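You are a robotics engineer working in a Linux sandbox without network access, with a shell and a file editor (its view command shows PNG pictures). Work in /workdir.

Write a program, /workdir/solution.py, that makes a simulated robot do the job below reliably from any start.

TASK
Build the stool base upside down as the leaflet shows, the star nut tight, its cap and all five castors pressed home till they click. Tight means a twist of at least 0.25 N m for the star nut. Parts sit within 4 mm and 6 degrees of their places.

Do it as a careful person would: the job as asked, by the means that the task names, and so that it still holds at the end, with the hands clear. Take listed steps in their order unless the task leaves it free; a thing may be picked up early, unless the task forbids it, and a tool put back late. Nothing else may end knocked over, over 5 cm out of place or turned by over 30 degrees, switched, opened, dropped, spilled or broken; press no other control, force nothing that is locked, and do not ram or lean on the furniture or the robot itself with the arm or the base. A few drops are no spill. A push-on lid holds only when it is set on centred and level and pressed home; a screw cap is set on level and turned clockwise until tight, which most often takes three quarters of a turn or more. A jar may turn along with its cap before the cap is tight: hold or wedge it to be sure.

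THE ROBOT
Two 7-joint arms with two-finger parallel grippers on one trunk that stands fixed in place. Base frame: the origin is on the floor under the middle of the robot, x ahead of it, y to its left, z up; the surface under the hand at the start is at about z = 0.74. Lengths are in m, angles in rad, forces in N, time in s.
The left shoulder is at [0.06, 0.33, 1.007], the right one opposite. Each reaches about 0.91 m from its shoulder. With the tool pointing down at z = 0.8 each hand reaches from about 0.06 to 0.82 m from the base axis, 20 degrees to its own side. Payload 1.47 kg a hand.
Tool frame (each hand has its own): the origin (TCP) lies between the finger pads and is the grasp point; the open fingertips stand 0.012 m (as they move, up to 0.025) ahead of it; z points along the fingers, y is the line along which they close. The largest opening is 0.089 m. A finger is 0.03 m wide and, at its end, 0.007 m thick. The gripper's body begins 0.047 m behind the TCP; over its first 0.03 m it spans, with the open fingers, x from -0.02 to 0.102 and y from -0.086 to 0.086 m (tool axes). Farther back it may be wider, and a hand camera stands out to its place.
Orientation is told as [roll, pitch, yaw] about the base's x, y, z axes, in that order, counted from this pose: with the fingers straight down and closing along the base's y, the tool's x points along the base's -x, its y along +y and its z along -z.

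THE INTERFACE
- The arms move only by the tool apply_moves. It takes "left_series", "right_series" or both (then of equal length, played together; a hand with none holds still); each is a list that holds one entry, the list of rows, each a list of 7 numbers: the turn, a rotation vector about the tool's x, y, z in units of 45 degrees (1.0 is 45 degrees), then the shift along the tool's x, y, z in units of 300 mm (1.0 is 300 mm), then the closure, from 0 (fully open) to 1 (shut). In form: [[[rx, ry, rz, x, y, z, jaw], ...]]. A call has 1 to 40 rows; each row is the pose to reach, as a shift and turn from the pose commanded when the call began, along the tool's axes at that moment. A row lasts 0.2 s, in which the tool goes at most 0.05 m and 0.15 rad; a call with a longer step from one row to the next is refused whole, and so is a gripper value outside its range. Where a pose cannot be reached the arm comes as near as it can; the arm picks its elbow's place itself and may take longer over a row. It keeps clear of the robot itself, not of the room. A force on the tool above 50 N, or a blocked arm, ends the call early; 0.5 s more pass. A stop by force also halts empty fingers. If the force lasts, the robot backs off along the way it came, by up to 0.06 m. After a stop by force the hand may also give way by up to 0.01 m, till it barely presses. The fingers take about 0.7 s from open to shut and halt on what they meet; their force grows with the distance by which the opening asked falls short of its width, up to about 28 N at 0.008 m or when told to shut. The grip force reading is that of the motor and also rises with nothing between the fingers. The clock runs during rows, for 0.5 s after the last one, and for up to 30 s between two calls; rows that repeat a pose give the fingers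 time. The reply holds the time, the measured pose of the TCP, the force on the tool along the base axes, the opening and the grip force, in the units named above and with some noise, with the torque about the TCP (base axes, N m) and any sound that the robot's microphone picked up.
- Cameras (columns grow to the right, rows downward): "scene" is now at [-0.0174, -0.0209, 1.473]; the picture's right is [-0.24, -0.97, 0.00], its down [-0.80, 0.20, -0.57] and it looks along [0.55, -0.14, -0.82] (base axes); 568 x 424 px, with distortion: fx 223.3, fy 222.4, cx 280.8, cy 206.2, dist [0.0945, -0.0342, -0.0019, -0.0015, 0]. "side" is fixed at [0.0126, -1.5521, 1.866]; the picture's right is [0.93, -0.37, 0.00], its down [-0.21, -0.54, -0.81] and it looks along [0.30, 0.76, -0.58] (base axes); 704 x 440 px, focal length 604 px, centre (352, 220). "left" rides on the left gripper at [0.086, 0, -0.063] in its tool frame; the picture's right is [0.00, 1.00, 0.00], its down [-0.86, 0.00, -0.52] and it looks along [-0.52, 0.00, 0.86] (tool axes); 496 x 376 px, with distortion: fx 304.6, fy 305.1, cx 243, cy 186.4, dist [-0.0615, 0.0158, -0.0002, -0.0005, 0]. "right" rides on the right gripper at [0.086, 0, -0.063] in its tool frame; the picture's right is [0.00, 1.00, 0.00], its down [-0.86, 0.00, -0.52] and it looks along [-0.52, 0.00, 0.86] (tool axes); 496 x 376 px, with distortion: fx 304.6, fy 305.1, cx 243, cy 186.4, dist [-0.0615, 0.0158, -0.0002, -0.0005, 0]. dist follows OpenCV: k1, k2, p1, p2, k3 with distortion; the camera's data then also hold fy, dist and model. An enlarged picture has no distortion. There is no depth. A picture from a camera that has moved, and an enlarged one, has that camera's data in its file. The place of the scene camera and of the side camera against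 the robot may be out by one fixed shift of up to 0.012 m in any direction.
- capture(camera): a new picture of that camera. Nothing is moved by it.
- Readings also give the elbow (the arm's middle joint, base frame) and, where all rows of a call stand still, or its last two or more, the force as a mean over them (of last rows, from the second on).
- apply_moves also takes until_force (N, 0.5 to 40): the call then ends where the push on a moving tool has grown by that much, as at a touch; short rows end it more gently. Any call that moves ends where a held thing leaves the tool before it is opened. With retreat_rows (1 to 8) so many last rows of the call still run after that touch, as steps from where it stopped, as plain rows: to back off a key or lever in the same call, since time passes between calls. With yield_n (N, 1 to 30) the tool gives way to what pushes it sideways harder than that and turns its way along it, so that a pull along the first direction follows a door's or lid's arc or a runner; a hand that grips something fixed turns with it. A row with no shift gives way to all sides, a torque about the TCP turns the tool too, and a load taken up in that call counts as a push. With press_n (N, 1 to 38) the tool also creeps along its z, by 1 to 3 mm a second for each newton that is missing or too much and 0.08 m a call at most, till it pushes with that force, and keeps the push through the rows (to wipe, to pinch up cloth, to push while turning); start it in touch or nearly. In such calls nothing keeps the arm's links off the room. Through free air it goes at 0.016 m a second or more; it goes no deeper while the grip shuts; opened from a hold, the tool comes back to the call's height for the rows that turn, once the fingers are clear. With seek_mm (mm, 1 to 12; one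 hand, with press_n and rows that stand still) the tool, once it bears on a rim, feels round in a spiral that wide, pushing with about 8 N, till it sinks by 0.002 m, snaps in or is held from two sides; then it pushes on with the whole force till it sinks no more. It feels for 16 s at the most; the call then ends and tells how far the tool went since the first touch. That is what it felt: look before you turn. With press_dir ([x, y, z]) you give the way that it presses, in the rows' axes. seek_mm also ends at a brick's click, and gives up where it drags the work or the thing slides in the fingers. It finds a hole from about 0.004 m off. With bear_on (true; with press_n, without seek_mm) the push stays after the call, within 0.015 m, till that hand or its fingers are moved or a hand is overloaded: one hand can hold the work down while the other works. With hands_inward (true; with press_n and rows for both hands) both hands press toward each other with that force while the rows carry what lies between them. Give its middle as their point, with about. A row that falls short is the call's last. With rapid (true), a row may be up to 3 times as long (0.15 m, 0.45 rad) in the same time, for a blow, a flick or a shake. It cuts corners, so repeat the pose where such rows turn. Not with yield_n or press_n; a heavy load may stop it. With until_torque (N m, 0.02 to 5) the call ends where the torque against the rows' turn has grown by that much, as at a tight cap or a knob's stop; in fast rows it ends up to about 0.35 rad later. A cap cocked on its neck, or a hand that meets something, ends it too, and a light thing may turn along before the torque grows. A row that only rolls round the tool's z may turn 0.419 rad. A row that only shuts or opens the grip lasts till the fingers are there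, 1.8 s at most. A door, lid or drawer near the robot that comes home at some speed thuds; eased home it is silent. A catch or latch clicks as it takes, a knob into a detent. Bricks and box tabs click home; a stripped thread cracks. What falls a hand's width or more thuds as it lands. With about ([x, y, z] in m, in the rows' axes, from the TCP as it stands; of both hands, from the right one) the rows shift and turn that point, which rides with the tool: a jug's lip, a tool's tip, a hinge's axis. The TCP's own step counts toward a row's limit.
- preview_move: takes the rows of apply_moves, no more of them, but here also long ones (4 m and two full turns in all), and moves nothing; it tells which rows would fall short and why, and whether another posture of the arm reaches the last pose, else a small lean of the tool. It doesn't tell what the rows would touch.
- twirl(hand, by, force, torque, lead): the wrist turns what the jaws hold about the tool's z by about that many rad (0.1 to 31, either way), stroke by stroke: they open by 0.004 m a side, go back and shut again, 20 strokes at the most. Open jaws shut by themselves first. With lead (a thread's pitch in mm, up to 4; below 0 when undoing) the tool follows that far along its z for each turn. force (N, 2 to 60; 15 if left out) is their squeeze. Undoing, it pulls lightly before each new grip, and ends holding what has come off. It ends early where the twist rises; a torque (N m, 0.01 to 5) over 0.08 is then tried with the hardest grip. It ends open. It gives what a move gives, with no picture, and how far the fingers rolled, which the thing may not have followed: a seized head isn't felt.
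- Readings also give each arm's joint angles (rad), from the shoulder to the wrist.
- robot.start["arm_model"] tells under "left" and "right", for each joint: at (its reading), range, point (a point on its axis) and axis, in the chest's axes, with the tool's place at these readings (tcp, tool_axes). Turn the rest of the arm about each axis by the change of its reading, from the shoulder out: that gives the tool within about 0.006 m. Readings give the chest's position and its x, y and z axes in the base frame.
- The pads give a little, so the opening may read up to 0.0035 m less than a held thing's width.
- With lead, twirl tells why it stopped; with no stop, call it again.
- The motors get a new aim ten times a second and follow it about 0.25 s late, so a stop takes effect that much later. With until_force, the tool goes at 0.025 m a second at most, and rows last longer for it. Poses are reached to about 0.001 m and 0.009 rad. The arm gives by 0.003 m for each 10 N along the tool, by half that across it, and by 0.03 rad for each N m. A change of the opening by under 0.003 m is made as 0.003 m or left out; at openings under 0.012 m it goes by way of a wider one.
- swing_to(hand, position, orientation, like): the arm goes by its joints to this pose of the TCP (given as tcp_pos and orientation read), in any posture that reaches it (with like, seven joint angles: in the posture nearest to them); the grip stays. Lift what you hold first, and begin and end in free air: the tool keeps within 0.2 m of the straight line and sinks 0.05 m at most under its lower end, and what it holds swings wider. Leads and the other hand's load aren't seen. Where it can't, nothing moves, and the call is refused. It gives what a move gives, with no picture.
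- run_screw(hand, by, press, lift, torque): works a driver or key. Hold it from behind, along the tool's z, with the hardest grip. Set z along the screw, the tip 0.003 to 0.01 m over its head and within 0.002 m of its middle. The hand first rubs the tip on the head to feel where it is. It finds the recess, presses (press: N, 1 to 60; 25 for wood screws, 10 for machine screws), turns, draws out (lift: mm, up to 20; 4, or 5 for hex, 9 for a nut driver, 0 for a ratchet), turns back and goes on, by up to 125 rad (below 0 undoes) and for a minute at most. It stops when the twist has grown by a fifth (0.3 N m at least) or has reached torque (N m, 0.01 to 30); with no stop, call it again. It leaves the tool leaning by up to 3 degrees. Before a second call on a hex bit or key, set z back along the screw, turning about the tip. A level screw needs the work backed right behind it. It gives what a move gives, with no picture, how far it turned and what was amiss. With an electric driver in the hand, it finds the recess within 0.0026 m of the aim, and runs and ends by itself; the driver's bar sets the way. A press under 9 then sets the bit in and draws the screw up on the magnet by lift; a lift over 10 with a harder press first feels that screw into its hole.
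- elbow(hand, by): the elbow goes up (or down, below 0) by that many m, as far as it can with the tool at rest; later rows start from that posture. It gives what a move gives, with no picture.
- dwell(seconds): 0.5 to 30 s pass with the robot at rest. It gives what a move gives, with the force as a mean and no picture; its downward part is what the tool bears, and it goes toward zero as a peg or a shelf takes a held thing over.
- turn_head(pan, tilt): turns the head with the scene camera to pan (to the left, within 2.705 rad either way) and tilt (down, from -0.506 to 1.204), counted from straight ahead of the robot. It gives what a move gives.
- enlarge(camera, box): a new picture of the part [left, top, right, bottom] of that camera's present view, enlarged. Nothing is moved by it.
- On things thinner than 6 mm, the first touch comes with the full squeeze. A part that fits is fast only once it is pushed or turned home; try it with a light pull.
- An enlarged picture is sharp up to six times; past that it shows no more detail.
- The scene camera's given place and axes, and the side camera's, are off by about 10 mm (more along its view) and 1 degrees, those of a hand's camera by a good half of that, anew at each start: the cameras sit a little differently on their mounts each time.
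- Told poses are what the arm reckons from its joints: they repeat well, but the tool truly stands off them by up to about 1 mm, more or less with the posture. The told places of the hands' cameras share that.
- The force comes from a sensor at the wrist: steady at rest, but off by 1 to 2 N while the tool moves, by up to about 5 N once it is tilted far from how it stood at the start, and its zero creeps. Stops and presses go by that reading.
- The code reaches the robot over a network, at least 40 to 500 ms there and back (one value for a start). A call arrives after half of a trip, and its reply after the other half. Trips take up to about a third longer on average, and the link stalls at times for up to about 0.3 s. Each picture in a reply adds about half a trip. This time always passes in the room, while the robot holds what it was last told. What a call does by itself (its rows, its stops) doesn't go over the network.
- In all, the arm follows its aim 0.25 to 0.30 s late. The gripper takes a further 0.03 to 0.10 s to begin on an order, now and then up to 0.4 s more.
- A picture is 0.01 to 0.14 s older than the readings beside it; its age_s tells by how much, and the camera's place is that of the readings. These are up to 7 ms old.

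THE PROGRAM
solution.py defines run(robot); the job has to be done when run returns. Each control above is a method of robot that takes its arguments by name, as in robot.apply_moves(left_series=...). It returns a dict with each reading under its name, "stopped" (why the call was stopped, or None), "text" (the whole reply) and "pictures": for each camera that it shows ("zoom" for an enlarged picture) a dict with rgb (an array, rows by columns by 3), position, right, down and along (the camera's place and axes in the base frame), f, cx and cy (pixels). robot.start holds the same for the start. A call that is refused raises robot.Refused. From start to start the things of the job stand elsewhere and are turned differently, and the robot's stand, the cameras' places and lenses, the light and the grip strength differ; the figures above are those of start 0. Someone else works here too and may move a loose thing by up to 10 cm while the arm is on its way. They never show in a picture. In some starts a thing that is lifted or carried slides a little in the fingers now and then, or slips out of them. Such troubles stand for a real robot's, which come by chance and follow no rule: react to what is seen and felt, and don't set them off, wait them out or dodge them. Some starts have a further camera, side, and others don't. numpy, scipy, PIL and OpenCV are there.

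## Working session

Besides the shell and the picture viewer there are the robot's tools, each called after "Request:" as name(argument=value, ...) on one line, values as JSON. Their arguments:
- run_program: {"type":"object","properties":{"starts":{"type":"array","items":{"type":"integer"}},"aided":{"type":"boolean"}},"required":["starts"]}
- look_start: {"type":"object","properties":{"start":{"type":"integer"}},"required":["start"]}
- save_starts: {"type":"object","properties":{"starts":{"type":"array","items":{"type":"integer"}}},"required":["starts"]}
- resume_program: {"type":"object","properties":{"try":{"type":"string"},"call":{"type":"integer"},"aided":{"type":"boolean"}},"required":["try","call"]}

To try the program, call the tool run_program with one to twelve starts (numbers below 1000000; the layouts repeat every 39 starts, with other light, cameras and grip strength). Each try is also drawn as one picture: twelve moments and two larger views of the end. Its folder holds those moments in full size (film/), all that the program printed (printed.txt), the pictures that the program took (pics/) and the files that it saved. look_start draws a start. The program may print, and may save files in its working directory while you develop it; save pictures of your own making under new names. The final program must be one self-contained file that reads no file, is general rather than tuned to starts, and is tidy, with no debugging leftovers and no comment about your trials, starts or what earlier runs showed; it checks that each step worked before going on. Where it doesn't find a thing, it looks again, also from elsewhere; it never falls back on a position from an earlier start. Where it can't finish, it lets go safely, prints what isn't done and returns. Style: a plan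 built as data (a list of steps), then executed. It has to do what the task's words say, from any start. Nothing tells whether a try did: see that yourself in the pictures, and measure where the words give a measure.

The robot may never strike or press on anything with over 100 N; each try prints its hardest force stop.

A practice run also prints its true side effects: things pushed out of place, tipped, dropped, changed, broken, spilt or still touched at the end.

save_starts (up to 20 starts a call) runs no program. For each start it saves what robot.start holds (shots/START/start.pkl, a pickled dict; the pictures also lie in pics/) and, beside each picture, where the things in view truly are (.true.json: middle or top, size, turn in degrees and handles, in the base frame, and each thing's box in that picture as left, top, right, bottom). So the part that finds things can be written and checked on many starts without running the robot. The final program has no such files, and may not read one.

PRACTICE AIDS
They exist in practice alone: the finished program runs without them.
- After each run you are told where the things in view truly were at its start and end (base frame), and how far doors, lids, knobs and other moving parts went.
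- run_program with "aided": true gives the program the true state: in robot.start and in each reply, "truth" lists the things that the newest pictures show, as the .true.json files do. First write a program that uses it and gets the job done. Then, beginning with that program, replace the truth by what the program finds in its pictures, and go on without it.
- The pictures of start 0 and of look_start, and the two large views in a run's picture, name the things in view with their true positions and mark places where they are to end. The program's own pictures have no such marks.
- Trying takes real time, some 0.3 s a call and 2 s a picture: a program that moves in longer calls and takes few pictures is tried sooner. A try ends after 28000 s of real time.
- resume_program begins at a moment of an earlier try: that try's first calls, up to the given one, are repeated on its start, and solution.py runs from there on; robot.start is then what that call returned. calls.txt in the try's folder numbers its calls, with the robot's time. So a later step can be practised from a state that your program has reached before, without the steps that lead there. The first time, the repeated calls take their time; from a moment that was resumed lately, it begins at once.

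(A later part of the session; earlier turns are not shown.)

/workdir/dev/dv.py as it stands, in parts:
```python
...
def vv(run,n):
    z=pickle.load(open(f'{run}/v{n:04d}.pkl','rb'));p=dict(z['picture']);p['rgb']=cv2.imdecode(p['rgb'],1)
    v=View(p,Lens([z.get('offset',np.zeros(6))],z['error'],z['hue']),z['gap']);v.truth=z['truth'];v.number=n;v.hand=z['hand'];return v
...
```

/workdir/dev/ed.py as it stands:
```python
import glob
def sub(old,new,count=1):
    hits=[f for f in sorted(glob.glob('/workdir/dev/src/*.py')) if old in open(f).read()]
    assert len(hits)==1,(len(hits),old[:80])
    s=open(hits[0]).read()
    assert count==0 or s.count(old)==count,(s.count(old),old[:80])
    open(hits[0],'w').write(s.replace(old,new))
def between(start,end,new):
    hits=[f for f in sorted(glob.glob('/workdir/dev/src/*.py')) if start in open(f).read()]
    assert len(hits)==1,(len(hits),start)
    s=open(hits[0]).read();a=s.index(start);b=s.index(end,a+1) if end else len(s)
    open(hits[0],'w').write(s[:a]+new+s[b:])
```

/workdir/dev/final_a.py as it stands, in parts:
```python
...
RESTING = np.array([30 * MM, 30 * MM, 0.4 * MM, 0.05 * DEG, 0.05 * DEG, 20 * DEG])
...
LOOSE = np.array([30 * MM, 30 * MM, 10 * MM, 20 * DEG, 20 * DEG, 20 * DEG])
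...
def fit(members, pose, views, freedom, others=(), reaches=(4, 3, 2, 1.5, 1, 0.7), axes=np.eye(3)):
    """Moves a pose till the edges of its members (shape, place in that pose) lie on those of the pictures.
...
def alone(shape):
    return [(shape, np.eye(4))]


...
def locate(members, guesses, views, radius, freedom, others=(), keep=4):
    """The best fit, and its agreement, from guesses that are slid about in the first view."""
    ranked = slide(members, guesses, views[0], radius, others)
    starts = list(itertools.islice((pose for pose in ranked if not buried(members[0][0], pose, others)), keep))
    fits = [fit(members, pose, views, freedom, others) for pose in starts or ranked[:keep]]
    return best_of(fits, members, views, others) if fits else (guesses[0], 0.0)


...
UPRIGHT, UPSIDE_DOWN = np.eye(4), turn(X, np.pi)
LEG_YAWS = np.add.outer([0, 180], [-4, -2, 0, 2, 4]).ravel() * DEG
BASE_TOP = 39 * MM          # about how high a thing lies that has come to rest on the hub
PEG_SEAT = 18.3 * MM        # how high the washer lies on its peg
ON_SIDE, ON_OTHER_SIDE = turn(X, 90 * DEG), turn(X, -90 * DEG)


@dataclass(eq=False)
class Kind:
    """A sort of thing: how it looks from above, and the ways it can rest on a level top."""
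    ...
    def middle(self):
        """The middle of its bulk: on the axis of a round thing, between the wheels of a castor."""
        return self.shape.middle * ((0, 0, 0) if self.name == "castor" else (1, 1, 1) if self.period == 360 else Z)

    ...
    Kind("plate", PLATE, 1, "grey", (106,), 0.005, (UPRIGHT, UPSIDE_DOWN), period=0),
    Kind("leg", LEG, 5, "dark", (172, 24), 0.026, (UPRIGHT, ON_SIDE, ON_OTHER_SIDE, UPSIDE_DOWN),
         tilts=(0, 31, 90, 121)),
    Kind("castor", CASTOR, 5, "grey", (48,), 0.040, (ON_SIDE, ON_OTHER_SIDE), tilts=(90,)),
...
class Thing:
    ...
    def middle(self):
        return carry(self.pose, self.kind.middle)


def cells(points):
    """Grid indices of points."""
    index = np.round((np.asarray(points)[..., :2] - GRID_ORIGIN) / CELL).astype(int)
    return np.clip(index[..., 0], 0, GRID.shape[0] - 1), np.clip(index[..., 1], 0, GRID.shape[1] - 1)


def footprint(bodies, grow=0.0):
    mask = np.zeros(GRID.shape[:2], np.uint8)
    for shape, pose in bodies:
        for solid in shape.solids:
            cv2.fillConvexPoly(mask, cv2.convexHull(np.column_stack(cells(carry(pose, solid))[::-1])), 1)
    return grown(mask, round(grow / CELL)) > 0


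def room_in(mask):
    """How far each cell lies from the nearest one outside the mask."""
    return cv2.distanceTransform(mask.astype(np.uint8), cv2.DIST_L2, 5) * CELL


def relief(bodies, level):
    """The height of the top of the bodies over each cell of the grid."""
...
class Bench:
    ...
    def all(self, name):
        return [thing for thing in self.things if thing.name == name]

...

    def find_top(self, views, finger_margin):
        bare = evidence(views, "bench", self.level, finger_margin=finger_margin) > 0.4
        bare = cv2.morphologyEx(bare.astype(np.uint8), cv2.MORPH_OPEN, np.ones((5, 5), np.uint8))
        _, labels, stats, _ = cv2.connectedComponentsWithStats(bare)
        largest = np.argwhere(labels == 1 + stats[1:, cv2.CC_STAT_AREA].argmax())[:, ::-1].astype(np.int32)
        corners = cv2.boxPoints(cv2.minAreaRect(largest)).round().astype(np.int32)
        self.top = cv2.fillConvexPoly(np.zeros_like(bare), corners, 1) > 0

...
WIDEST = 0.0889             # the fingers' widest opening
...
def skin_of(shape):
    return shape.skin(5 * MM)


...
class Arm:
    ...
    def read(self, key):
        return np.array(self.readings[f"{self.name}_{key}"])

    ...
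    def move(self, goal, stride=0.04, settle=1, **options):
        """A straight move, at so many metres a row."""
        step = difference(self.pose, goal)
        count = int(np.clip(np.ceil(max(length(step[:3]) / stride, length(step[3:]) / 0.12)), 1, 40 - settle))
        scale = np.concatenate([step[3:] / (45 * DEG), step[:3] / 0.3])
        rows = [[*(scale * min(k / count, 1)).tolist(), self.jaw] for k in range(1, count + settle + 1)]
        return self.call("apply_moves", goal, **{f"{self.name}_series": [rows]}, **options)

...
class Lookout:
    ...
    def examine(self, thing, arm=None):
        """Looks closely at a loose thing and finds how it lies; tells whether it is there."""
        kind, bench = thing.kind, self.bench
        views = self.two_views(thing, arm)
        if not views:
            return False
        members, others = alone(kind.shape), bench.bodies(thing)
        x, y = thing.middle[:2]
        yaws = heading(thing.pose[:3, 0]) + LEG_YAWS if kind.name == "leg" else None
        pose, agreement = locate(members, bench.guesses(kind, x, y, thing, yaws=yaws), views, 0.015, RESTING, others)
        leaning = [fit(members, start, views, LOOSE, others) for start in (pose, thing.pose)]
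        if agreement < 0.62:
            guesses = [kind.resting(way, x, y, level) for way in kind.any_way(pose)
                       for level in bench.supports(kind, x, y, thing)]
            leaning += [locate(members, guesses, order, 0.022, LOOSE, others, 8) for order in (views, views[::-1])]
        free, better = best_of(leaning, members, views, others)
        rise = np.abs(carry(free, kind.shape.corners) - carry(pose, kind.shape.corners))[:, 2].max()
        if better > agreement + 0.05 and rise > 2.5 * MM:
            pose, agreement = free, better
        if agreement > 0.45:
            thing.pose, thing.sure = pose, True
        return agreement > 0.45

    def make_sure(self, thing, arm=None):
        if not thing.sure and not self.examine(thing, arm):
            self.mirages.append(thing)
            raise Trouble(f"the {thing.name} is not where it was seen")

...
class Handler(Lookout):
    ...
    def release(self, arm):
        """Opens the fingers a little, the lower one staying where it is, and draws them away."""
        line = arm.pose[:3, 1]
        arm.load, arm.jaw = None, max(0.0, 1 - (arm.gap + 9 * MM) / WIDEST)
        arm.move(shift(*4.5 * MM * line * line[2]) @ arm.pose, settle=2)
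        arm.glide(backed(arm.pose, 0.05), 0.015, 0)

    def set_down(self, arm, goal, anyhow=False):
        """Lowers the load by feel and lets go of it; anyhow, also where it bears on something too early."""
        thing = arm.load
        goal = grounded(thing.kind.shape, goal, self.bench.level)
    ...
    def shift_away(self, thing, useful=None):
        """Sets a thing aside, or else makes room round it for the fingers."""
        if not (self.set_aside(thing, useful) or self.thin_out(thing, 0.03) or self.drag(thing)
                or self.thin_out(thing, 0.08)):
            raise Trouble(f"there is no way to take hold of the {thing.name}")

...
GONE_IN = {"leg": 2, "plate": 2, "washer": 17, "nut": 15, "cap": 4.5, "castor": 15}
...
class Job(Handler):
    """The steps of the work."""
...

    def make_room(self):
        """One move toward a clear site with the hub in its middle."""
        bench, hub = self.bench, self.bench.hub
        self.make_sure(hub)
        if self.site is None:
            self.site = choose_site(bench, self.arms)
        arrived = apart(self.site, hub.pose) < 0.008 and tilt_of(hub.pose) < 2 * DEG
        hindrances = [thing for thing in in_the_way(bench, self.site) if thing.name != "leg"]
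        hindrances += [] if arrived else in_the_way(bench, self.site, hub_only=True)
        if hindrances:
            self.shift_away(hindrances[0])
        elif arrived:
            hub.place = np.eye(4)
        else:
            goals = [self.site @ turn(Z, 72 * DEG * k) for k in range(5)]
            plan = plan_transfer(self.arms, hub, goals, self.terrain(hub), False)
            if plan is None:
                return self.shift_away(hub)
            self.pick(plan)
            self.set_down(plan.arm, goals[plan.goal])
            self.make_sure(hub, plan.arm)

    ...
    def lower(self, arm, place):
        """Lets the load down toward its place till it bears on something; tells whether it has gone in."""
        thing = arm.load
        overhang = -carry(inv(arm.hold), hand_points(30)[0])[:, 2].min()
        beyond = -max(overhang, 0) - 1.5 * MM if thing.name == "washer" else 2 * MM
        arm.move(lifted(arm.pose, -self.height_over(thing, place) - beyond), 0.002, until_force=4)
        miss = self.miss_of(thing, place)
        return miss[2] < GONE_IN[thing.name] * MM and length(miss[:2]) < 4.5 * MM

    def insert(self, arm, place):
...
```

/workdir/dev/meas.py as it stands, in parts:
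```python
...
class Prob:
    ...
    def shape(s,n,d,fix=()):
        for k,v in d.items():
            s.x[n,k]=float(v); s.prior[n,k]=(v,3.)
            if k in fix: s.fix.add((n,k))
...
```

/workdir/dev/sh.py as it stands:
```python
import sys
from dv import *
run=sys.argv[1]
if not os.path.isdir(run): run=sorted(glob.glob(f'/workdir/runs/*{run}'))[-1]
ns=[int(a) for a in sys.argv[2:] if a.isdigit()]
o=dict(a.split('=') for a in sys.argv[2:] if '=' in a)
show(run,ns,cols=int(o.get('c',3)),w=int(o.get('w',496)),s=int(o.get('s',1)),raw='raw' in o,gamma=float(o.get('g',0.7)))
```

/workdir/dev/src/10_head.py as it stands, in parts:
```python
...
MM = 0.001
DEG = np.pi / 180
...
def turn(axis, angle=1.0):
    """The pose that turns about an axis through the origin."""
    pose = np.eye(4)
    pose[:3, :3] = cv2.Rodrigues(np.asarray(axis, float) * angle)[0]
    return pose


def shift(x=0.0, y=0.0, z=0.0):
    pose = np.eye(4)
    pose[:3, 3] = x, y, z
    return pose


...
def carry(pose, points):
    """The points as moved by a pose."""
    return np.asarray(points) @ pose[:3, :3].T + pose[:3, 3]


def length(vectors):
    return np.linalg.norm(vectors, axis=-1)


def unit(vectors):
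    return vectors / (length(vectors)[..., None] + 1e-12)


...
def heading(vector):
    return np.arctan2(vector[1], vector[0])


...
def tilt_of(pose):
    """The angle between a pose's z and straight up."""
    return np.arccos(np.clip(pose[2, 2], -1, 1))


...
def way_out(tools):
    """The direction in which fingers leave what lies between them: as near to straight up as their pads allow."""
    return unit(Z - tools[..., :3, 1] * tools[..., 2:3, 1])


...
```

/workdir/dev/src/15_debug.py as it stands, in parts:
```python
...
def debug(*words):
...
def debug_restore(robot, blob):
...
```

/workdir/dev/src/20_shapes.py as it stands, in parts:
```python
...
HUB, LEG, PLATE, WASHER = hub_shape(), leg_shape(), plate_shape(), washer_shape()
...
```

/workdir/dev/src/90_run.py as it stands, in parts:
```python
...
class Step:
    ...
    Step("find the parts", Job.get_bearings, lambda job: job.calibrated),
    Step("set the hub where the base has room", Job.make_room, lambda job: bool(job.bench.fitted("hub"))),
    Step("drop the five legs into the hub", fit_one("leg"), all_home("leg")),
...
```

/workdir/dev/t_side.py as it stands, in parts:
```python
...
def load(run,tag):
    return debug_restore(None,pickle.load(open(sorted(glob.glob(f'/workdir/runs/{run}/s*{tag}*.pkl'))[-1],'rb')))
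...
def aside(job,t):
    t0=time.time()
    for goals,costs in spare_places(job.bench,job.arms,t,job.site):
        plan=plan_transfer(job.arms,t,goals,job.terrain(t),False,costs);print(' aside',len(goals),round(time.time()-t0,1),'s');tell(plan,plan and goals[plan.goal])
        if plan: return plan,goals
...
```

```bash
cd /workdir/dev; grep -an "TROUBLE\|^pick castor\|^hover\|examine castor\|leaning\|^aside\|^drag\|line up\|^short" ../runs/030_start317/log.txt | awk '/cap/{c=1} 1' | tail -75 | cut -c1-150| sed 's/  */ /g'
```

```text
1140:short -0.000847
1166:examine castor [ 0.4851 -0.4762 0.7624] 90 0.702
1167: leaning [ 0.4849 -0.4763 0.7618] 90 0.7029 0.0006677
1180:pick castor right cost 2.479 lean 45 45.01 slope 5.884e-05 open 0.065 [0. 0. 0.0055]
1187:hover [-0.31 0.03 -0.78 0.09 -2.95 0.07] 0.7369
1204:line up [-0.7 -0.54 12.97] [-0.33 -0.15 -0. ]
1209:line up [0.29 0.71 4.83] [ 0.41 0.65 -0. ]
1214:line up [-1.09 0.4 0.19] [-0.18 0.24 -0. ]
1219:line up [ 0.48 -0.08 -0.31] [ 0.22 -0.36 0. ]
1221:short [ 0.4774 -0.4058 16.7079]
1224:short [5.4893 1.9511 1.2181]
1230:line up [6.12 7.06 4.78] [0.59 0.7 0. ]
1235:line up [-0.43 0.13 5.01] [-0.04 -0.17 -0. ]
1240:line up [0.18 0.05 0.75] [-0.04 -0.17 -0. ]
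1242:short [ 1.1551 -0.2053 16.8414]
1245:short [ 7.162 -1.2352 -2. ]
1250:line up [6.72 1.16 6.09] [-0.17 0.78 0. ]
1255:line up [-0.33 -0.25 7.09] [ 0.18 0.06 -0. ]
1260:line up [ 0.29 0.68 -0.15] [-0.35 0.1 0. ]
1265:line up [-0.35 -0.36 -0.25] [ 0.13 0.04 -0. ]
1267:short [ 0.6093 -0.4359 17.1965]
1270:short [ 6.0967 -1.3238 -2. ]
1272:TROUBLE press the five castors home the castor did not go in 
1366:examine castor [ 0.3575 -0.3886 0.7909] 90 0.2493
1367: leaning [ 0.3564 -0.3841 0.7926] 25 0.5186 0.04629
1384:examine castor [0.4898 0.3499 0.7627] 90 0.6895
1385: leaning [0.4897 0.3498 0.7629] 90 0.6887 0.0003615
1394:pick castor right cost 2.29 lean 45 45 slope 4.689e-05 open 0.065 [-0. 0. 0.0055]
1401:hover [ 0.4 -0.1 0.26 0.03 -5.99 0.04] 0.7336
1419:line up [-0.67 1.03 14.77] [-0.21 0. 0. ]
1424:line up [-0.66 -0.02 5.67] [-0.21 0.01 -0. ]
1429:line up [ 0.42 -0. -0.18] [0.37 0.03 0. ]
1431:short [ 0.5555 -0.6386 1.8596]
1433:short 0.0009429
1435:short -0.0001124
1457:examine castor [ 0.3548 -0.0439 0.7624] 90 0.6781
1458: leaning [ 0.3546 -0.0442 0.7618] 90 0.6919 0.0008208
1460:aside castor [ 0.3548 -0.0439 0.7624] -> [0.43 0.354 0.7696] 90
1462:pick castor left cost 0.534 lean 15 105 slope 0.0001398 open 0.065 [-0.006 0. 0.0055]
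1476:hover [-0.44 -0.38 0.75 -0.03 -3.47 0.06] 0.6368
1517:examine castor [0.4301 0.3547 0.7627] 90 0.6808
1518: leaning [0.43 0.3547 0.7629] 90 0.6823 0.0002852
1527:pick castor right cost 4.309 lean 45 52.24 slope -4.576e-05 open 0.065 [-0. 0. 0.0055]
1534:hover [ 0.44 -0.06 0.23 0.06 -8.48 0.06] 0.7377
1551:line up [-1.22 0.82 13.2 ] [ 0.01 0.09 -0. ]
1556:line up [ 0.03 -0.71 6.32] [ 0.02 0.1 -0. ]
1561:line up [-0.36 0.47 -0.21] [0.02 0.1 0. ]
1566:line up [ 1.02 -0.17 -0.19] [ 0.11 -0.58 -0. ]
1569:short [0.3467 0.0448 1.868 ]
1571:short -9.918e-05
1579:aside castor [ 0.3564 -0.3841 0.7926] -> [ 0.39 -0.5 0.7696] 90
1580:pick castor right cost 2.256 lean 45.26 52.72 slope -0.09511 open 0.065 [-0.0056 0. 0.0247]
1588:hover [ 2.37 2.75 -1.58 29.37 0.78 64.26] 0.3347
1589:TROUBLE press the five castors home the castor is no longer where it was 
1644:examine castor [ 0.3483 -0.3911 0.7912] 90 0.2284
1645: leaning [ 0.3533 -0.3861 0.7912] 8 0.6053 0.06001
1647:aside castor [ 0.3533 -0.3861 0.7912] -> [ 0.458 -0.504 0.7696] 90
1648:pick castor right cost 1.456 lean 45.41 46.28 slope 0.1201 open 0.065 [ 0. -0. 0.0105]
1654:hover [ 0.47 -0.01 -0.3 -0.62 -0.06 4.27] 0.7338
1658:TROUBLE press the five castors home the fingers did not close on the castor 
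1719:examine castor [ 0.3572 -0.3806 0.7911] 90 0.2273
1720: leaning [ 0.356 -0.3841 0.7916] 6 0.6829 0.05905
1721:aside castor [ 0.356 -0.3841 0.7916] -> [ 0.546 -0.5 0.7696] 90
1722:pick castor right cost 1.72 lean 55.49 57.08 slope 0.1566 open 0.065 [-0.006 -0. 0.0055]
1729:hover [ 0.27 -0.03 0.19 0.29 0.03 -2.97] 0.5449
1766:examine castor [ 0.5472 -0.4992 0.7626] 90 0.699
1767: leaning [ 0.5474 -0.4992 0.7626] 90 0.7012 0.0001452
1778:pick castor right cost 2.572 lean 55 35 slope 5.3e-05 open 0.065 [-0. 0. 0.0055]
1787:hover [ 0.42 0.05 -0.23 0.09 9.81 0.08] 0.7913
1805:line up [-0.5 0.17 13.77] [-0.13 -0.07 0. ]
1810:line up [0.06 0.24 6.09] [-0.14 -0.07 -0. ]
1815:line up [-0.25 -0.43 0.27] [0.17 0.32 0. ]
1817:short [0.6732 0.067 1.635 ]
1819:short 0.0009999
1821:short -0.0001255
```

```bash
cd /workdir/dev; sed -n 1166,1250p ../runs/030_start317/log.txt | grep -av "SWING\|^way\|^carry" | cut -c1-260 | sed 's/  */ /g'
```

```text
examine castor [ 0.4851 -0.4762 0.7624] 90 0.702
 leaning [ 0.4849 -0.4763 0.7618] 90 0.7029 0.0006677
plan castor [ 0.3549 -0.044 0.7629] 8.865
plan castor [ 0.3537 -0.3824 0.7626] None
plan castor [ 0.4851 -0.4762 0.7624] 2.479
 #578 t=1582.3 r apply [0.5259, -0.4767, 0.8598] F [0.4, 0.6, 0.1] M [-0.06, 0.05, -0.03] gap 0.0889 0.1 
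 #579 t=1584.8 r swing [0.683, -0.2104, 0.8476] F [0.4, 0.7, 0.1] M [-0.1, 0.06, -0.07] gap 0.0889 0 
 #580 t=1586.4 r swing [0.6391, 0.1547, 0.8612] F [0.4, 0.8, -0.4] M [-0.07, 0.02, -0.09] gap 0.0889 0 
 #581 t=1588.5 r apply [0.6395, 0.1553, 0.8572] F [0.1, 0.6, -0.3] M [-0.06, -0.02, -0.09] gap 0.0889 0 
 #582 look r [ 0.9 -0.5 -0.5 0.5 6. -6.1]
leg [ 0.67 0.96 0.03 -0. -0.02 12.83] [0.8319 0.8319]
pick castor right cost 2.479 lean 45 45.01 slope 5.884e-05 open 0.065 [0. 0. 0.0055]
 #583 t=1590.5 r apply [0.6395, 0.155, 0.8627] F [0.5, 0.7, -0.2] M [-0.08, 0.05, -0.08] gap 0.0889 0 
 #584 t=1593.9 r swing [0.4852, -0.4726, 0.8634] F [0.2, 0.4, -0.5] M [-0.08, 0.06, -0.06] gap 0.0889 0 
 #585 t=1595.4 r apply [0.4859, -0.4722, 0.8265] F [0.6, 0.4, -0.1] M [-0.05, 0.08, -0.1] gap 0.0889 0 
 #586 look r [-0.1 0.6 -0.4 2.5 1.7 -0.2]
hover [-0.31 0.03 -0.78 0.09 -2.95 0.07] 0.7369
 #587 t=1597.7 r apply [0.486, -0.4729, 0.8161] F [0.2, 0.8, -0.2] M [-0.09, 0.04, -0.04] gap 0.0649 0.1 
 #588 t=1600.8 r apply {'until_force': 6} [0.4862, -0.473, 0.766] F [0.4, 0.5, -0.3] M [-0.07, 0.06, -0.07] gap 0.0649 0.1 
 #589 t=1602.5 r apply [0.4862, -0.4729, 0.7669] F [0.1, 0.6, 2.6] M [-0.05, 0.11, -0.07] gap 0.0508 27.5 
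 #590 t=1604.6 r apply [0.486, -0.4729, 0.8011] F [0.3, 0.5, -1.0] M [-0.06, 0.05, -0.07] gap 0.0508 27.5 
 #591 look r [-0.6 -0.3 0.1 1.8 1.4 2.7]
load [ 1.24 0.24 0.9 -8.24 -2.85 7.82] 0.8349 0.3193
 #592 t=1607.4 r apply [0.4864, -0.4732, 0.8479] F [0.6, 0.4, -0.9] M [-0.04, 0.09, -0.09] gap 0.0508 27.4 
 #593 t=1611.1 r swing [0.6866, -0.1927, 0.8524] F [0.6, 0.9, -1.3] M [-0.13, 0.04, -0.13] gap 0.0504 27.6 
 #594 t=1614.8 r swing [0.6677, 0.1935, 0.8779] F [0.6, 0.6, -1.1] M [-0.05, 0.02, -0.11] gap 0.0504 27.9 
 #595 t=1616.1 r apply [0.6677, 0.1922, 0.8479] F [0.6, 0.5, -1.4] M [-0.03, 0.01, -0.09] gap 0.0504 27.2 
 #596 look r [ 0.1 0. -0.4 4.6 5.4 -3.7]
load [ 0.05 0. 0.04 -1.45 0.42 3.09] 0.7814 0.7609
leg [ 0.18 0.22 -0.82 -0.01 0.03 0.03] [0.6975]
line up [-0.7 -0.54 12.97] [-0.33 -0.15 -0. ]
 #597 t=1619.4 r apply {'until_force': 7} [0.6682, 0.1928, 0.834] F [0.7, 0.6, -0.8] M [-0.06, 0.07, -0.11] gap 0.0504 26.9 
 #598 look r [ 0.3 0.6 -0.4 -0.4 -1.9 -1. ]
load [ 0.01 -0.04 -0.11 -3.02 -3.52 6. ] 0.7902 0.7577
leg [-0.1 -0.12 -0.07 -0.01 0.03 0.02] [0.6163]
line up [0.29 0.71 4.83] [ 0.41 0.65 -0. ]
 #599 t=1621.5 r apply {'until_force': 7} [0.6673, 0.1927, 0.8293] F [0.8, 0.7, -1.0] M [-0.06, 0.06, -0.11] gap 0.0504 27.2 
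 #600 look r [ 0.3 0.2 -0.9 -2.9 3.2 3.1]
load [ 0. 0. 0. -0. -0. -0.] 0.7667 0.7467
leg [-0.06 -0.07 0.22 -0.01 0.02 0.01] [0.564]
line up [-1.09 0.4 0.19] [-0.18 0.24 -0. ]
 #601 t=1623.6 r apply {'until_force': 7} [0.6684, 0.1928, 0.8288] F [0.9, 0.7, -0.9] M [-0.07, 0.08, -0.11] gap 0.0504 27 
 #602 look r [ 0.1 0.1 0.4 4.4 -3.9 -4.6]
load [ 0. -0. -0. -0. -0. -0.] 0.7607 0.7407
leg [-0.06 -0.07 0.04 -0.02 0.03 0.02] [0.5728]
line up [ 0.48 -0.08 -0.31] [ 0.22 -0.36 0. ]
 #603 t=1626.3 r apply {'until_force': 4} [0.6679, 0.193, 0.8239] F [0.3, 0.6, -1.3] M [-0.05, -0.03, -0.11] gap 0.0504 27.4 stopped in row 6 (right hand): the force on the tool changed by as much as was asked; the commanded pose now lies on the row's line,
short [ 0.4774 -0.4058 16.7079]
 #604 t=1644.8 r apply {'press_n': 12, 'press_dir': [0.7046998387701809, 0.026954723018462384, 0.7089933569112474], 'seek_mm': 4} [0.6724, 0.1947, 0.8088] F [-1.4, 4.0, 5.9] M [0.19, 0.16, -0.14] gap 0.0504 27.1 ['the right tool went since the first touch:
 #605 t=1646.3 r apply {'until_force': 4} [0.6727, 0.1942, 0.8087] F [-1.5, 3.1, 8.7] M [0.09, 0.2, -0.13] gap 0.0504 26.7 
short [5.4893 1.9511 1.2181]
 #606 t=1648.8 r apply [0.6734, 0.1883, 0.8311] F [0.6, 0.8, -1.0] M [-0.07, 0.03, -0.14] gap 0.0504 26.9 
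 #607 t=1650.5 r apply [0.6736, 0.1946, 0.8425] F [0.8, 0.6, -1.3] M [-0.05, 0.02, -0.1] gap 0.0504 26.5 
 #608 look r [-0.3 0.8 0.5 4.1 -2.9 2.8]
load [ 0. 0. -0. -0. -0. -0.] 0.8117 0.7917
leg [-2.76 -3.24 2.11 0. -0.01 0.01] [0.3847]
line up [6.12 7.06 4.78] [0.59 0.7 0. ]
 #609 t=1652.8 r apply {'until_force': 7} [0.6677, 0.1883, 0.8375] F [0.8, 0.7, -1.2] M [-0.06, 0.03, -0.12] gap 0.0504 27.1 
 #610 look r [ 0.4 0. -0.1 2.5 0.7 -1.7]
load [ 0. -0. 0. -0. 0. -0.] 0.8038 0.7838
leg [-0.22 -0.27 0.82 0. -0.01 -0. ] [0.4863]
line up [-0.43 0.13 5.01] [-0.04 -0.17 -0. ]
 #611 t=1654.9 r apply {'until_force': 7} [0.6682, 0.1883, 0.8329] F [0.5, 0.5, -1.1] M [-0.04, 0.02, -0.1] gap 0.0504 27.2 
 #612 look r [-0.6 0.2 -0.2 2.1 0.8 -2. ]
load [ 0. -0. 0. 0. -0. 0.] 0.7819 0.7619
leg [ 0.05 0.06 -0.14 -0. -0.02 0. ] [0.4756]
line up [0.18 0.05 0.75] [-0.04 -0.17 -0. ]
 #613 t=1657.7 r apply {'until_force': 4} [0.6687, 0.1885, 0.8269] F [0.8, 1.0, -0.1] M [-0.09, -0.01, -0.14] gap 0.0504 27.1 stopped in row 7 (right hand): the force on the tool changed by as much as was asked; the commanded pose now lies on the row's line
short [ 1.1551 -0.2053 16.8414]
 #614 t=1666.5 r apply {'press_n': 12, 'press_dir': [0.7018561865139007, 0.02350225004445302, 0.7119308517651222], 'seek_mm': 4} [0.6745, 0.1865, 0.8089] F [0.3, 0.7, 0.9] M [-0.04, 0.03, -0.13] gap 0.0504 27.1 stopped in row 5 (right hand): it sank and bea
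 #615 t=1667.8 r apply {'until_force': 4} [0.6746, 0.1865, 0.8088] F [0.3, 0.2, 1.6] M [-0.04, 0.02, -0.13] gap 0.0504 27.1 
short [ 7.162 -1.2352 -2. ]
 #616 t=1670.5 r apply [0.675, 0.1869, 0.845] F [0.7, 0.8, -1.1] M [-0.08, 0.02, -0.13] gap 0.0504 27.4 
 #617 look r [ 0.2 0.9 0.3 1.8 0.5 -0.3]
load [-0.04 0.02 -0. -3.51 6.82 -1.75] 0.7937 0.7667
leg [-0.98 -1.23 0.51 0.01 -0.01 -0.02] [0.5214]
line up [6.72 1.16 6.09] [-0.17 0.78 0. ]
```

```bash
cd /workdir/dev; grep -a "#604\|#614\|#615" ../runs/030_start317/log.txt | cut -c150-700; python3 sh.py 030_start317 582 596 602 608 612 617 c=3 w=496 g=0.6
```

```text
 0.8088] F [-1.4, 4.0, 5.9] M [0.19, 0.16, -0.14] gap 0.0504 27.1  ['the right tool went since the first touch: [0.0041, 0.0018, -0.0003]']
0.8089] F [0.3, 0.7, 0.9] M [-0.04, 0.03, -0.13] gap 0.0504 27.1 stopped in row 5 (right hand): it sank and bears again, or is held from two sides; the commanded pose is now the measured one ['the right tool went since the first touch: [0.0062, -0.0022, -0.0182]']
```

View /workdir/dev/m.png

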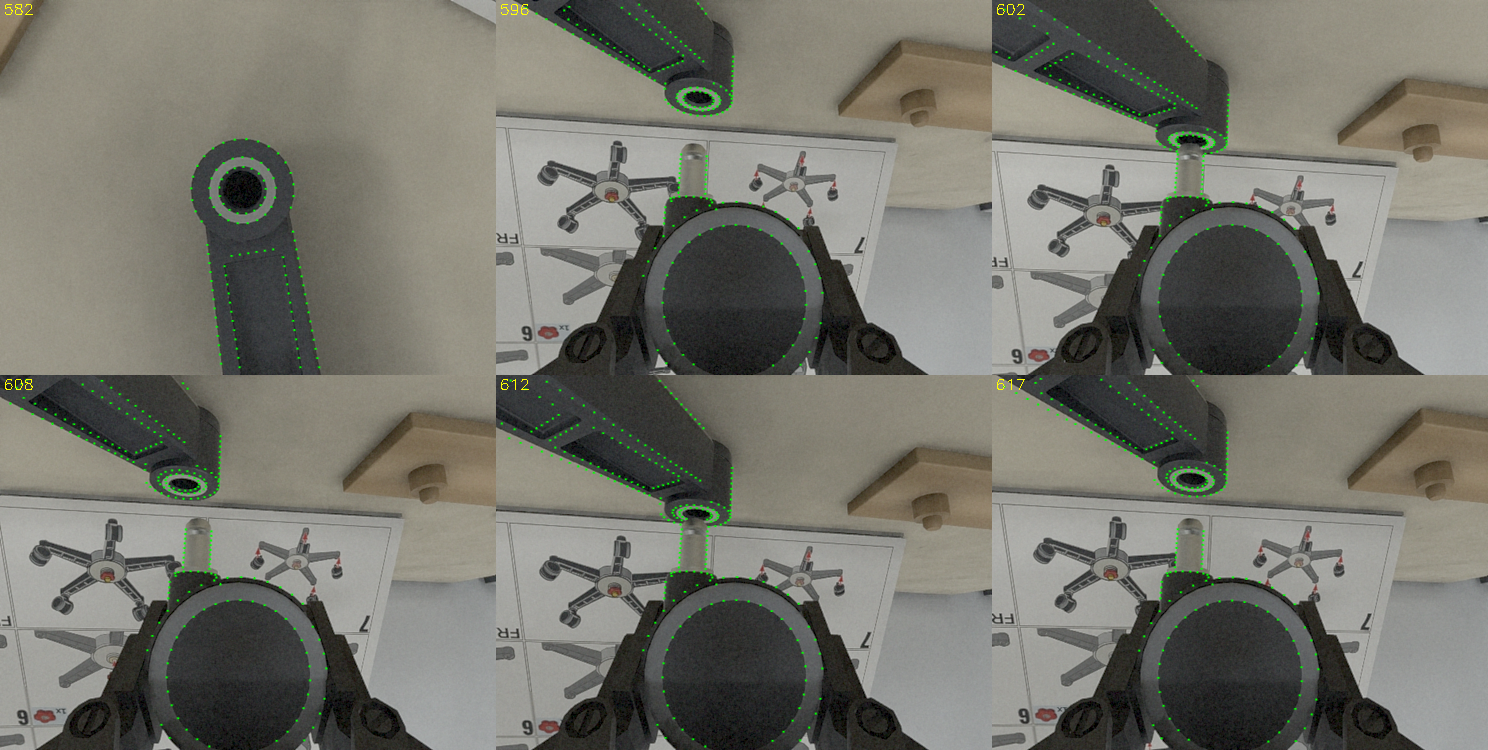

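```bash
cd /workdir/dev; cp -r src src_old11; cat dv.py | head -40; cat src/15_debug.py | sed -n 1,91p | grep -n "def \|STATE" ; cat t_exam3.py | head -30
```

```text
import glob,pickle,time,os
for _f in sorted(glob.glob('/workdir/dev/src/*.py')): exec(compile(open(_f).read(),_f,'exec'))
from mont import mont
def pk(f,lens,gap=0.0889):
    z=pickle.load(open(f,'rb'));v=View(z['pictures']['zoom'],lens,gap);v.truth=z.get('truth',[]);return v
def overlay(v,bodies,others=(),s=1,gamma=0.7,crop=None):
    im=(255*(v.rgb[:,:,::-1]/255)**gamma).astype(np.uint8).copy()
    if s!=1: im=cv2.resize(im,None,fx=s,fy=s,interpolation=cv2.INTER_CUBIC)
    px=np.zeros((0,2))
    if bodies:
        _,px,_=visible_edges(v,bodies,others)
        for p in px: cv2.circle(im,tuple((((p+.5)*s-.5)*16).astype(int)),8,(0,255,0),-1,cv2.LINE_AA,4)
    if crop and len(px):
        c=(px.min(0)+px.max(0))/2*s;r=max((px.max(0)-px.min(0))*[1,1.32])*s*crop/2
        im=cv2.getRectSubPix(im,(int(2*r),int(2*r/1.32)),tuple(map(float,c)))
    return im
def vv(run,n):
    z=pickle.load(open(f'{run}/v{n:04d}.pkl','rb'));p=dict(z['picture']);p['rgb']=cv2.imdecode(p['rgb'],1)
    v=View(p,Lens([z.get('offset',np.zeros(6))],z['error'],z['hue']),z['gap']);v.truth=z['truth'];v.number=n;v.hand=z['hand'];return v
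def show(run,ns,cols=3,w=496,s=1,gamma=0.7,raw=False):
    ims=[]
    for n in ns:
        v=vv(run,n);bodies=[];others=[]
        for f in sorted(glob.glob(f'{run}/f{n:04d}_*.pkl')):
            z=pickle.load(open(f,'rb'));bodies+=[(KINDS[a].shape,p) for a,p in z['bodies']]
        im=overlay(v,[] if raw else bodies,s=s,gamma=gamma);cv2.putText(im,str(n),(3,14),0,0.5,(0,255,255),1);ims.append(im)
    mont(ims,cols,w=w)
5:def debug(*words):
14:def debug_call(arm, control, arguments, reply):
23:def debug_swing(arm, postures, poses, bow, reply):
31:def debug_look(arm, view, reply):
42:def debug_fit(tag, views, bodies, others=()):
49:def debug_state(job, tag):
60:    debug("STATE", DBG["n"], tag, "real", round(time.time() - DBG["t0"]))
63:def debug_restore(robot, blob):
69:        def __getattr__(self, name):
87:def debug_start(robot):
89:    return debug_restore(robot, STATE) if "STATE" in globals() else Job(robot)
from t_exam import *
import multiprocessing as mp
def work(c):
    run,ns,name,pose,others,tr=c
    views=[vv(run,n) for n in ns];k=KINDS[name];x,y=carry(pose,k.middle)[:2];out=[]
    level=carry(pose,k.shape.corners)[:,2].min()
    for step in (8,5):
        g=[k.resting(r,x+0.002,y-0.002,level,yaw) for r in k.rests for yaw in k.yaws(r,step)]
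        p,a=locate(alone(k.shape),g,views,0.015,RESTING,others)
        out.append((round(length(carry(p,k.shape.middle)-carry(pose,k.shape.middle))*1000,1),round(err(name,p,tr),1),round(a,2)))
    return run[-2:],ns,round(err(name,pose,tr),1),out
cs=[c for c in cases('01[56]_*') if c[2]=='castor' and abs(tilt_of(c[3])/DEG-90)<3]
with mp.Pool(2) as p:
    R=p.map(work,cs)
for r in R:
    if max(o[0] for o in r[3])>1.5 or min(o[2] for o in r[3])<0.62: print(r)
print(len(R),np.mean([[o[2] for o in r[3]] for r in R],0))
```

```bash
cd /workdir/dev; cat > e9.py <<'E'
from ed import *
sub('''        return miss[2] < GONE_IN[thing.name] * MM and length(miss[:2]) < 4.5 * MM
''','''        return miss[2] < GONE_IN[thing.name] * MM and length(miss[:2]) < (9 if thing.name == "castor" else 4.5) * MM
''')
sub('''        yaws = heading(thing.pose[:3, 0]) + LEG_YAWS if kind.name == "leg" else None
        pose, agreement = locate(members, bench.guesses(kind, x, y, thing, yaws=yaws), views, 0.015, RESTING, others)
''','''        yaws = heading(thing.pose[:3, 0]) + LEG_YAWS if kind.name == "leg" else None
        guesses = bench.guesses(kind, x, y, thing, yaws=yaws)
        pose, agreement = locate(members, guesses, views, 0.015, RESTING, others)
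        if agreement < 0.55:        # it may have rolled or tipped over
            further, better = locate(members, guesses, views, 0.04, RESTING, others)
            debug("   further", carry(further, kind.middle), round(tilt_of(further) / DEG), better, agreement)
            if better > max(agreement + 0.03, 0.5):
                pose, agreement, (x, y) = further, better, carry(further, kind.middle)[:2]
''')
sub('''        line = arm.pose[:3, 1]
        arm.load, arm.jaw = None, max(0.0, 1 - (arm.gap + 9 * MM) / WIDEST)
        arm.move(shift(*4.5 * MM * line * line[2]) @ arm.pose, settle=2)
''','''        line = arm.pose[:3, 1]
        on_edge = arm.load is not None and arm.load.name == "leg" and abs(line[2]) > 0.6
        spread = (4 if on_edge else 9) * MM
        arm.load, arm.jaw = None, max(0.0, 1 - (arm.gap + spread) / WIDEST)
        arm.move(shift(*spread / 2 * line * line[2]) @ arm.pose, settle=2)
        if on_edge:     # drawn off level, the upper finger tips the leg the way that it is to fall
            arm.move(shift(*0.016 * unit(way_out(arm.pose) * [1, 1, 0]) + 1 * MM * Z) @ arm.pose, 0.003, 0)
''')
sub('''    def find_top(self, views, finger_margin):''','''    def riders(self):
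        """The loose parts that lie over other parts."""
        def lies_over(upper, lower):
            skin = carry(upper.pose, skin_of(upper.kind.shape))
            over = skin[room_in(footprint([lower.body]))[cells(skin)] > 4 * MM]
            return len(over) > 5 and (over[:, 2] > relief([lower.body], self.level)[cells(over)] - 4 * MM).mean() > 0.8

        parts = [thing for thing in self.things if thing.kind.loose]
        return [upper for upper, lower in itertools.permutations(parts, 2) if upper.free
                and length(upper.middle - lower.middle) < upper.kind.shape.radius + lower.kind.shape.radius
                and lies_over(upper, lower)]

    def find_top(self, views, finger_margin):''')
sub('''    def make_room(self):''','''    def unstack(self):
        """Sets aside a part that has come to rest on another."""
        rider = self.bench.riders()[0]
        self.make_sure(rider)
        if rider in self.bench.riders():
            self.shift_away(rider)

    def make_room(self):''')
sub('''    Step("set the hub where''','''    Step("take off what lies on other parts", Job.unstack, lambda job: not job.bench.riders()),
    Step("set the hub where''')
E
python3 e9.py; cat > t_rid.py <<'E'
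from t_side import *
import sys
n=0;t0=time.time();T=0
for run in sorted(glob.glob('/workdir/runs/0[23][02356]_*')):
    seen=set()
    for f in sorted(glob.glob(run+'/s*.pkl'))[::3]:
        try: job=debug_restore(None,pickle.load(open(f,'rb')))
        except Exception as e: continue
        t1=time.time();r=job.bench.riders();T+=time.time()-t1;n+=1
        for t in r:
            key=(t.name,tuple(t.middle.round(2)))
            if key not in seen: seen.add(key);print(run[-12:],f.split('/')[-1],t.name,t.middle,round(tilt_of(t.pose)/DEG),t.sure,flush=True)
print(n,T/n)
E
timeout 570 python3 t_rid.py
```

```text
023_start265 s0209_drop_the_five_le.pkl leg [0.553 0.11  0.775] 161 True
026_start277 s0657_end.pkl cap [0.57  0.057 0.787] 74 True
026_start280 s0220_drop_the_five_le.pkl leg [0.571 0.149 0.756] 90 False
026_start280 s0286_leg_done.pkl leg [0.563 0.151 0.778] 87 True
026_start280 s0632_lay_the_washer_o.pkl washer [0.515 0.073 0.782] 0 False
026_start281 s0301_lay_the_clamp_pl.pkl plate [ 0.625 -0.037  0.765] 20 True
026_start286 s0199_drop_the_five_le.pkl leg [0.435 0.153 0.773] 163 True
026_start289 s0314_lay_the_clamp_pl.pkl plate [ 0.684 -0.015  0.746] 180 False
026_start290 s0700_lay_the_washer_o.pkl washer [ 0.488 -0.037  0.81 ] 121 True
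026_start292 s0170_drop_the_five_le.pkl leg [0.619 0.146 0.779] 168 True
030_start336 s0152_drop_the_five_le.pkl nut [0.538 0.308 0.786] 0 False
030_start336 s0250_drop_the_five_le.pkl nut [0.5   0.396 0.786] 0 False
030_start336 s0414_drop_the_five_le.pkl nut [0.598 0.337 0.786] 0 False
030_start336 s0583_drop_the_five_le.pkl nut [0.488 0.302 0.786] 0 False
030_start336 s0703_end.pkl leg [0.649 0.059 0.811] 0 True
927 0.005656817712958705
```

```bash
cd /workdir/dev; cat > t_ex4.py <<'E'
from t_side import *
run='/workdir/runs/030_start331'
L=open(run+'/log.txt').read().splitlines()
for f in sorted(glob.glob(run+'/s0*drop*')):
    n=int(f.split('/')[-1][1:5])
    if not 300<n<660: continue
    job=debug_restore(None,pickle.load(open(f,'rb')));b=job.bench
    legs=[t for t in b.all('leg') if t.free and not t.sure and tilt_of(t.pose)>0.3 and tilt_of(t.pose)<0.7]
    if not legs: continue
    ns=[int(g.split('/')[-1][1:5]) for g in sorted(glob.glob(run+'/f*exam*')) if int(g.split('/')[-1][1:5])>n][:2]
    views=[vv(run,k) for k in ns];job.two_views=lambda *a:views
    globals()['debug']=lambda *w:print('   ',*w)
    t0=time.time();print(n,ns,job.examine(legs[0]),legs[0].middle,round(tilt_of(legs[0].pose)/DEG),round(time.time()-t0,1))
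f=sorted(glob.glob('/workdir/runs/030_start336/s*drop*'))[3];job=debug_restore(None,pickle.load(open(f,'rb')));r=job.bench.riders();print(r[0].name);aside(job,r[0])
E
timeout 570 python3 t_ex4.py
```

```text
   further [0.4986 0.3831 0.7559] 90 0.5753 0.5004
examine leg [0.4986 0.3831 0.7559] 90 0.5753
   leaning [0.4997 0.3852 0.7598] 81 0.6366 0.006476
328 [332, 334] True [0.5   0.385 0.76 ] 81 14.1
   further [0.4978 0.4047 0.7557] 90 0.5809 0.4779
examine leg [0.4978 0.4047 0.7557] 90 0.5809
   leaning [0.4995 0.4045 0.7594] 101 0.6668 0.0379
385 [389, 391] True [0.5   0.405 0.759] 101 14.1
   further [0.5103 0.3981 0.7553] 90 0.4576 0.4626
examine leg [0.5121 0.4017 0.7556] 90 0.4626
   leaning [0.5031 0.4248 0.7598] 91 0.4744 0.006073
444 [448, 450] True [0.512 0.402 0.756] 90 12.8
   further [0.4993 0.3808 0.7557] 90 0.5729 0.4836
examine leg [0.4993 0.3808 0.7557] 90 0.5729
   leaning [0.4991 0.383  0.7577] 81 0.6331 0.005067
502 [506, 508] True [0.499 0.383 0.758] 81 14.1
   further [0.4983 0.4028 0.7556] 90 0.568 0.4708
examine leg [0.4983 0.4028 0.7556] 90 0.568
   leaning [0.4994 0.4029 0.7585] 103 0.6506 0.03797
559 [563, 565] True [0.499 0.403 0.758] 103 12.0
   further [0.517  0.392  0.7553] 90 0.4235 0.4235
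examine leg [0.517  0.392  0.7553] 90 0.4235
   leaning [0.5    0.4187 0.7559] 103 0.6652 0.006419
617 [621, 623] True [0.5   0.419 0.756] 103 13.1
examine leg [0.5094 0.3472 0.7577] 180 0.7139
   leaning [0.5089 0.3476 0.752 ] 175 0.8623 0.01358
640 [644, 646] True [0.509 0.348 0.752] 175 0.5
nut
 aside 168 4.6 s
   left cost 0.13 pick lean 0 slope -0.0 place lean 0 slope 0.0 tilt 0 at [0.484 0.314 0.74 ] tcp in thing [ 0.34   1.046 25.675] w 42.0
```

```bash
cd /workdir/dev; cat > t_ex5.py <<'E'
from t_side import *
import re
for run in ['030_start331','026_start280','026_start288','026_start276','023_start265']:
  run='/workdir/runs/'+run
  for f in sorted(glob.glob(run+'/f*exam*')):
    z=pickle.load(open(f,'rb'));a,p=z['bodies'][0]
    if a=='leg' and tilt_of(p)>1:
        n=int(f.split('/')[-1][1:5]);v=vv(run,n);q,ag=fit(alone(LEG),p,[v],LOOSE,[],(1,0.7))
        if ag>0.66: print(run[-3:],n,'pitch',round(np.degrees(np.arcsin(p[2,0])),1),'tilt',round(tilt_of(p)/DEG,1),'low',round(carry(p,LEG.corners)[:,2].min(),4),round(ag,2))
E
timeout 570 python3 t_ex5.py | awk 'NR%2==0'
```

```text
331 427 pitch -0.0 tilt 90.0 low 0.7392 0.83
331 542 pitch -0.0 tilt 90.0 low 0.7392 0.83
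331 623 pitch -1.2 tilt 102.7 low 0.7377 0.76
331 646 pitch -5.0 tilt 175.0 low 0.7333 0.9
280 310 pitch -0.0 tilt 90.0 low 0.7402 0.75
280 436 pitch -0.0 tilt 90.0 low 0.7397 0.81
288 226 pitch -3.2 tilt 176.8 low 0.7396 0.77
288 249 pitch -0.0 tilt 90.0 low 0.7399 0.69
276 285 pitch -0.0 tilt 90.0 low 0.7398 0.82
265 232 pitch -0.0 tilt 90.0 low 0.7398 0.76
265 280 pitch -0.0 tilt 90.0 low 0.7397 0.75
```

```bash
cd /workdir/dev; cat > e10.py <<'E'
from ed import *
sub('''    Kind("leg", LEG, 5, "dark", (172, 24), 0.026, (UPRIGHT, ON_SIDE, ON_OTHER_SIDE, UPSIDE_DOWN),
         tilts=(0, 31, 90, 121)),''','''    Kind("leg", LEG, 5, "dark", (172, 24), 0.026, LEG_RESTS, tilts=(0, 31, 90, 121)),''')
sub('''turn(X, 90 * DEG), turn(X, -90 * DEG)
''','''turn(X, 90 * DEG), turn(X, -90 * DEG)
LEG_RESTS = (UPRIGHT, turn(Y, DEG) @ ON_SIDE, turn(Y, DEG) @ ON_OTHER_SIDE, turn(Y, 3 * DEG) @ UPSIDE_DOWN)
''')
sub('''LEG_YAWS = np.add.outer([0, 180], [-4, -2, 0, 2, 4]).ravel() * DEG
''','''LEG_YAWS = np.add.outer([0, 180], [-4, -2, 0, 2, 4]).ravel() * DEG
WIDER_LEG_YAWS = np.add.outer([0, 180], range(-12, 13, 2)).ravel() * DEG
''')
sub('''        yaws = heading(thing.pose[:3, 0]) + LEG_YAWS if kind.name == "leg" else None
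        guesses =''','''        yaws = heading(thing.pose[:3, 0]) + WIDER_LEG_YAWS if kind.name == "leg" else None
        guesses =''')
E
python3 e10.py; timeout 570 python3 t_ex4.py
```

```text
   further [0.4981 0.3824 0.7547] 90 0.5846 0.4895
examine leg [0.4981 0.3824 0.7547] 90 0.5846
   leaning [0.4991 0.3838 0.7643] 82 0.6474 0.02114
328 [332, 334] True [0.499 0.384 0.764] 82 14.5
   further [0.4973 0.4046 0.7547] 90 0.5939 0.4688
examine leg [0.4973 0.4046 0.7547] 90 0.5939
   leaning [0.4985 0.4072 0.7594] 81 0.6242 0.009273
385 [389, 391] True [0.497 0.405 0.755] 90 14.4
   further [0.4975 0.4277 0.7547] 90 0.5891 0.4662
examine leg [0.4975 0.4277 0.7547] 90 0.5891
   leaning [0.4977 0.4299 0.7577] 81 0.6261 0.006493
444 [448, 450] True [0.498 0.428 0.755] 90 13.2
   further [0.4987 0.3808 0.7547] 90 0.585 0.4682
examine leg [0.4987 0.3808 0.7547] 90 0.585
   leaning [0.4991 0.383  0.7577] 81 0.6331 0.00643
502 [506, 508] True [0.499 0.381 0.755] 90 14.6
   further [0.498  0.4028 0.7546] 90 0.5814 0.4509
examine leg [0.498  0.4028 0.7546] 90 0.5814
   leaning [0.4986 0.405  0.7583] 82 0.6268 0.0076
559 [563, 565] True [0.498 0.403 0.755] 90 13.5
   further [0.4998 0.4187 0.7547] 90 0.5888 0.4803
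examine leg [0.4998 0.4187 0.7547] 90 0.5888
   leaning [0.4998 0.4208 0.7567] 83 0.6393 0.004614
617 [621, 623] True [0.5   0.421 0.757] 83 14.6
examine leg [0.5097 0.347  0.7547] 177 0.7902
   leaning [0.5089 0.3476 0.7519] 175 0.8623 0.005922
640 [644, 646] True [0.509 0.348 0.752] 175 0.7
nut
 aside 168 4.8 s
   left cost 0.13 pick lean 0 slope -0.0 place lean 0 slope 0.0 tilt 0 at [0.484 0.314 0.74 ] tcp in thing [ 0.34   1.046 25.675] w 42.0
```

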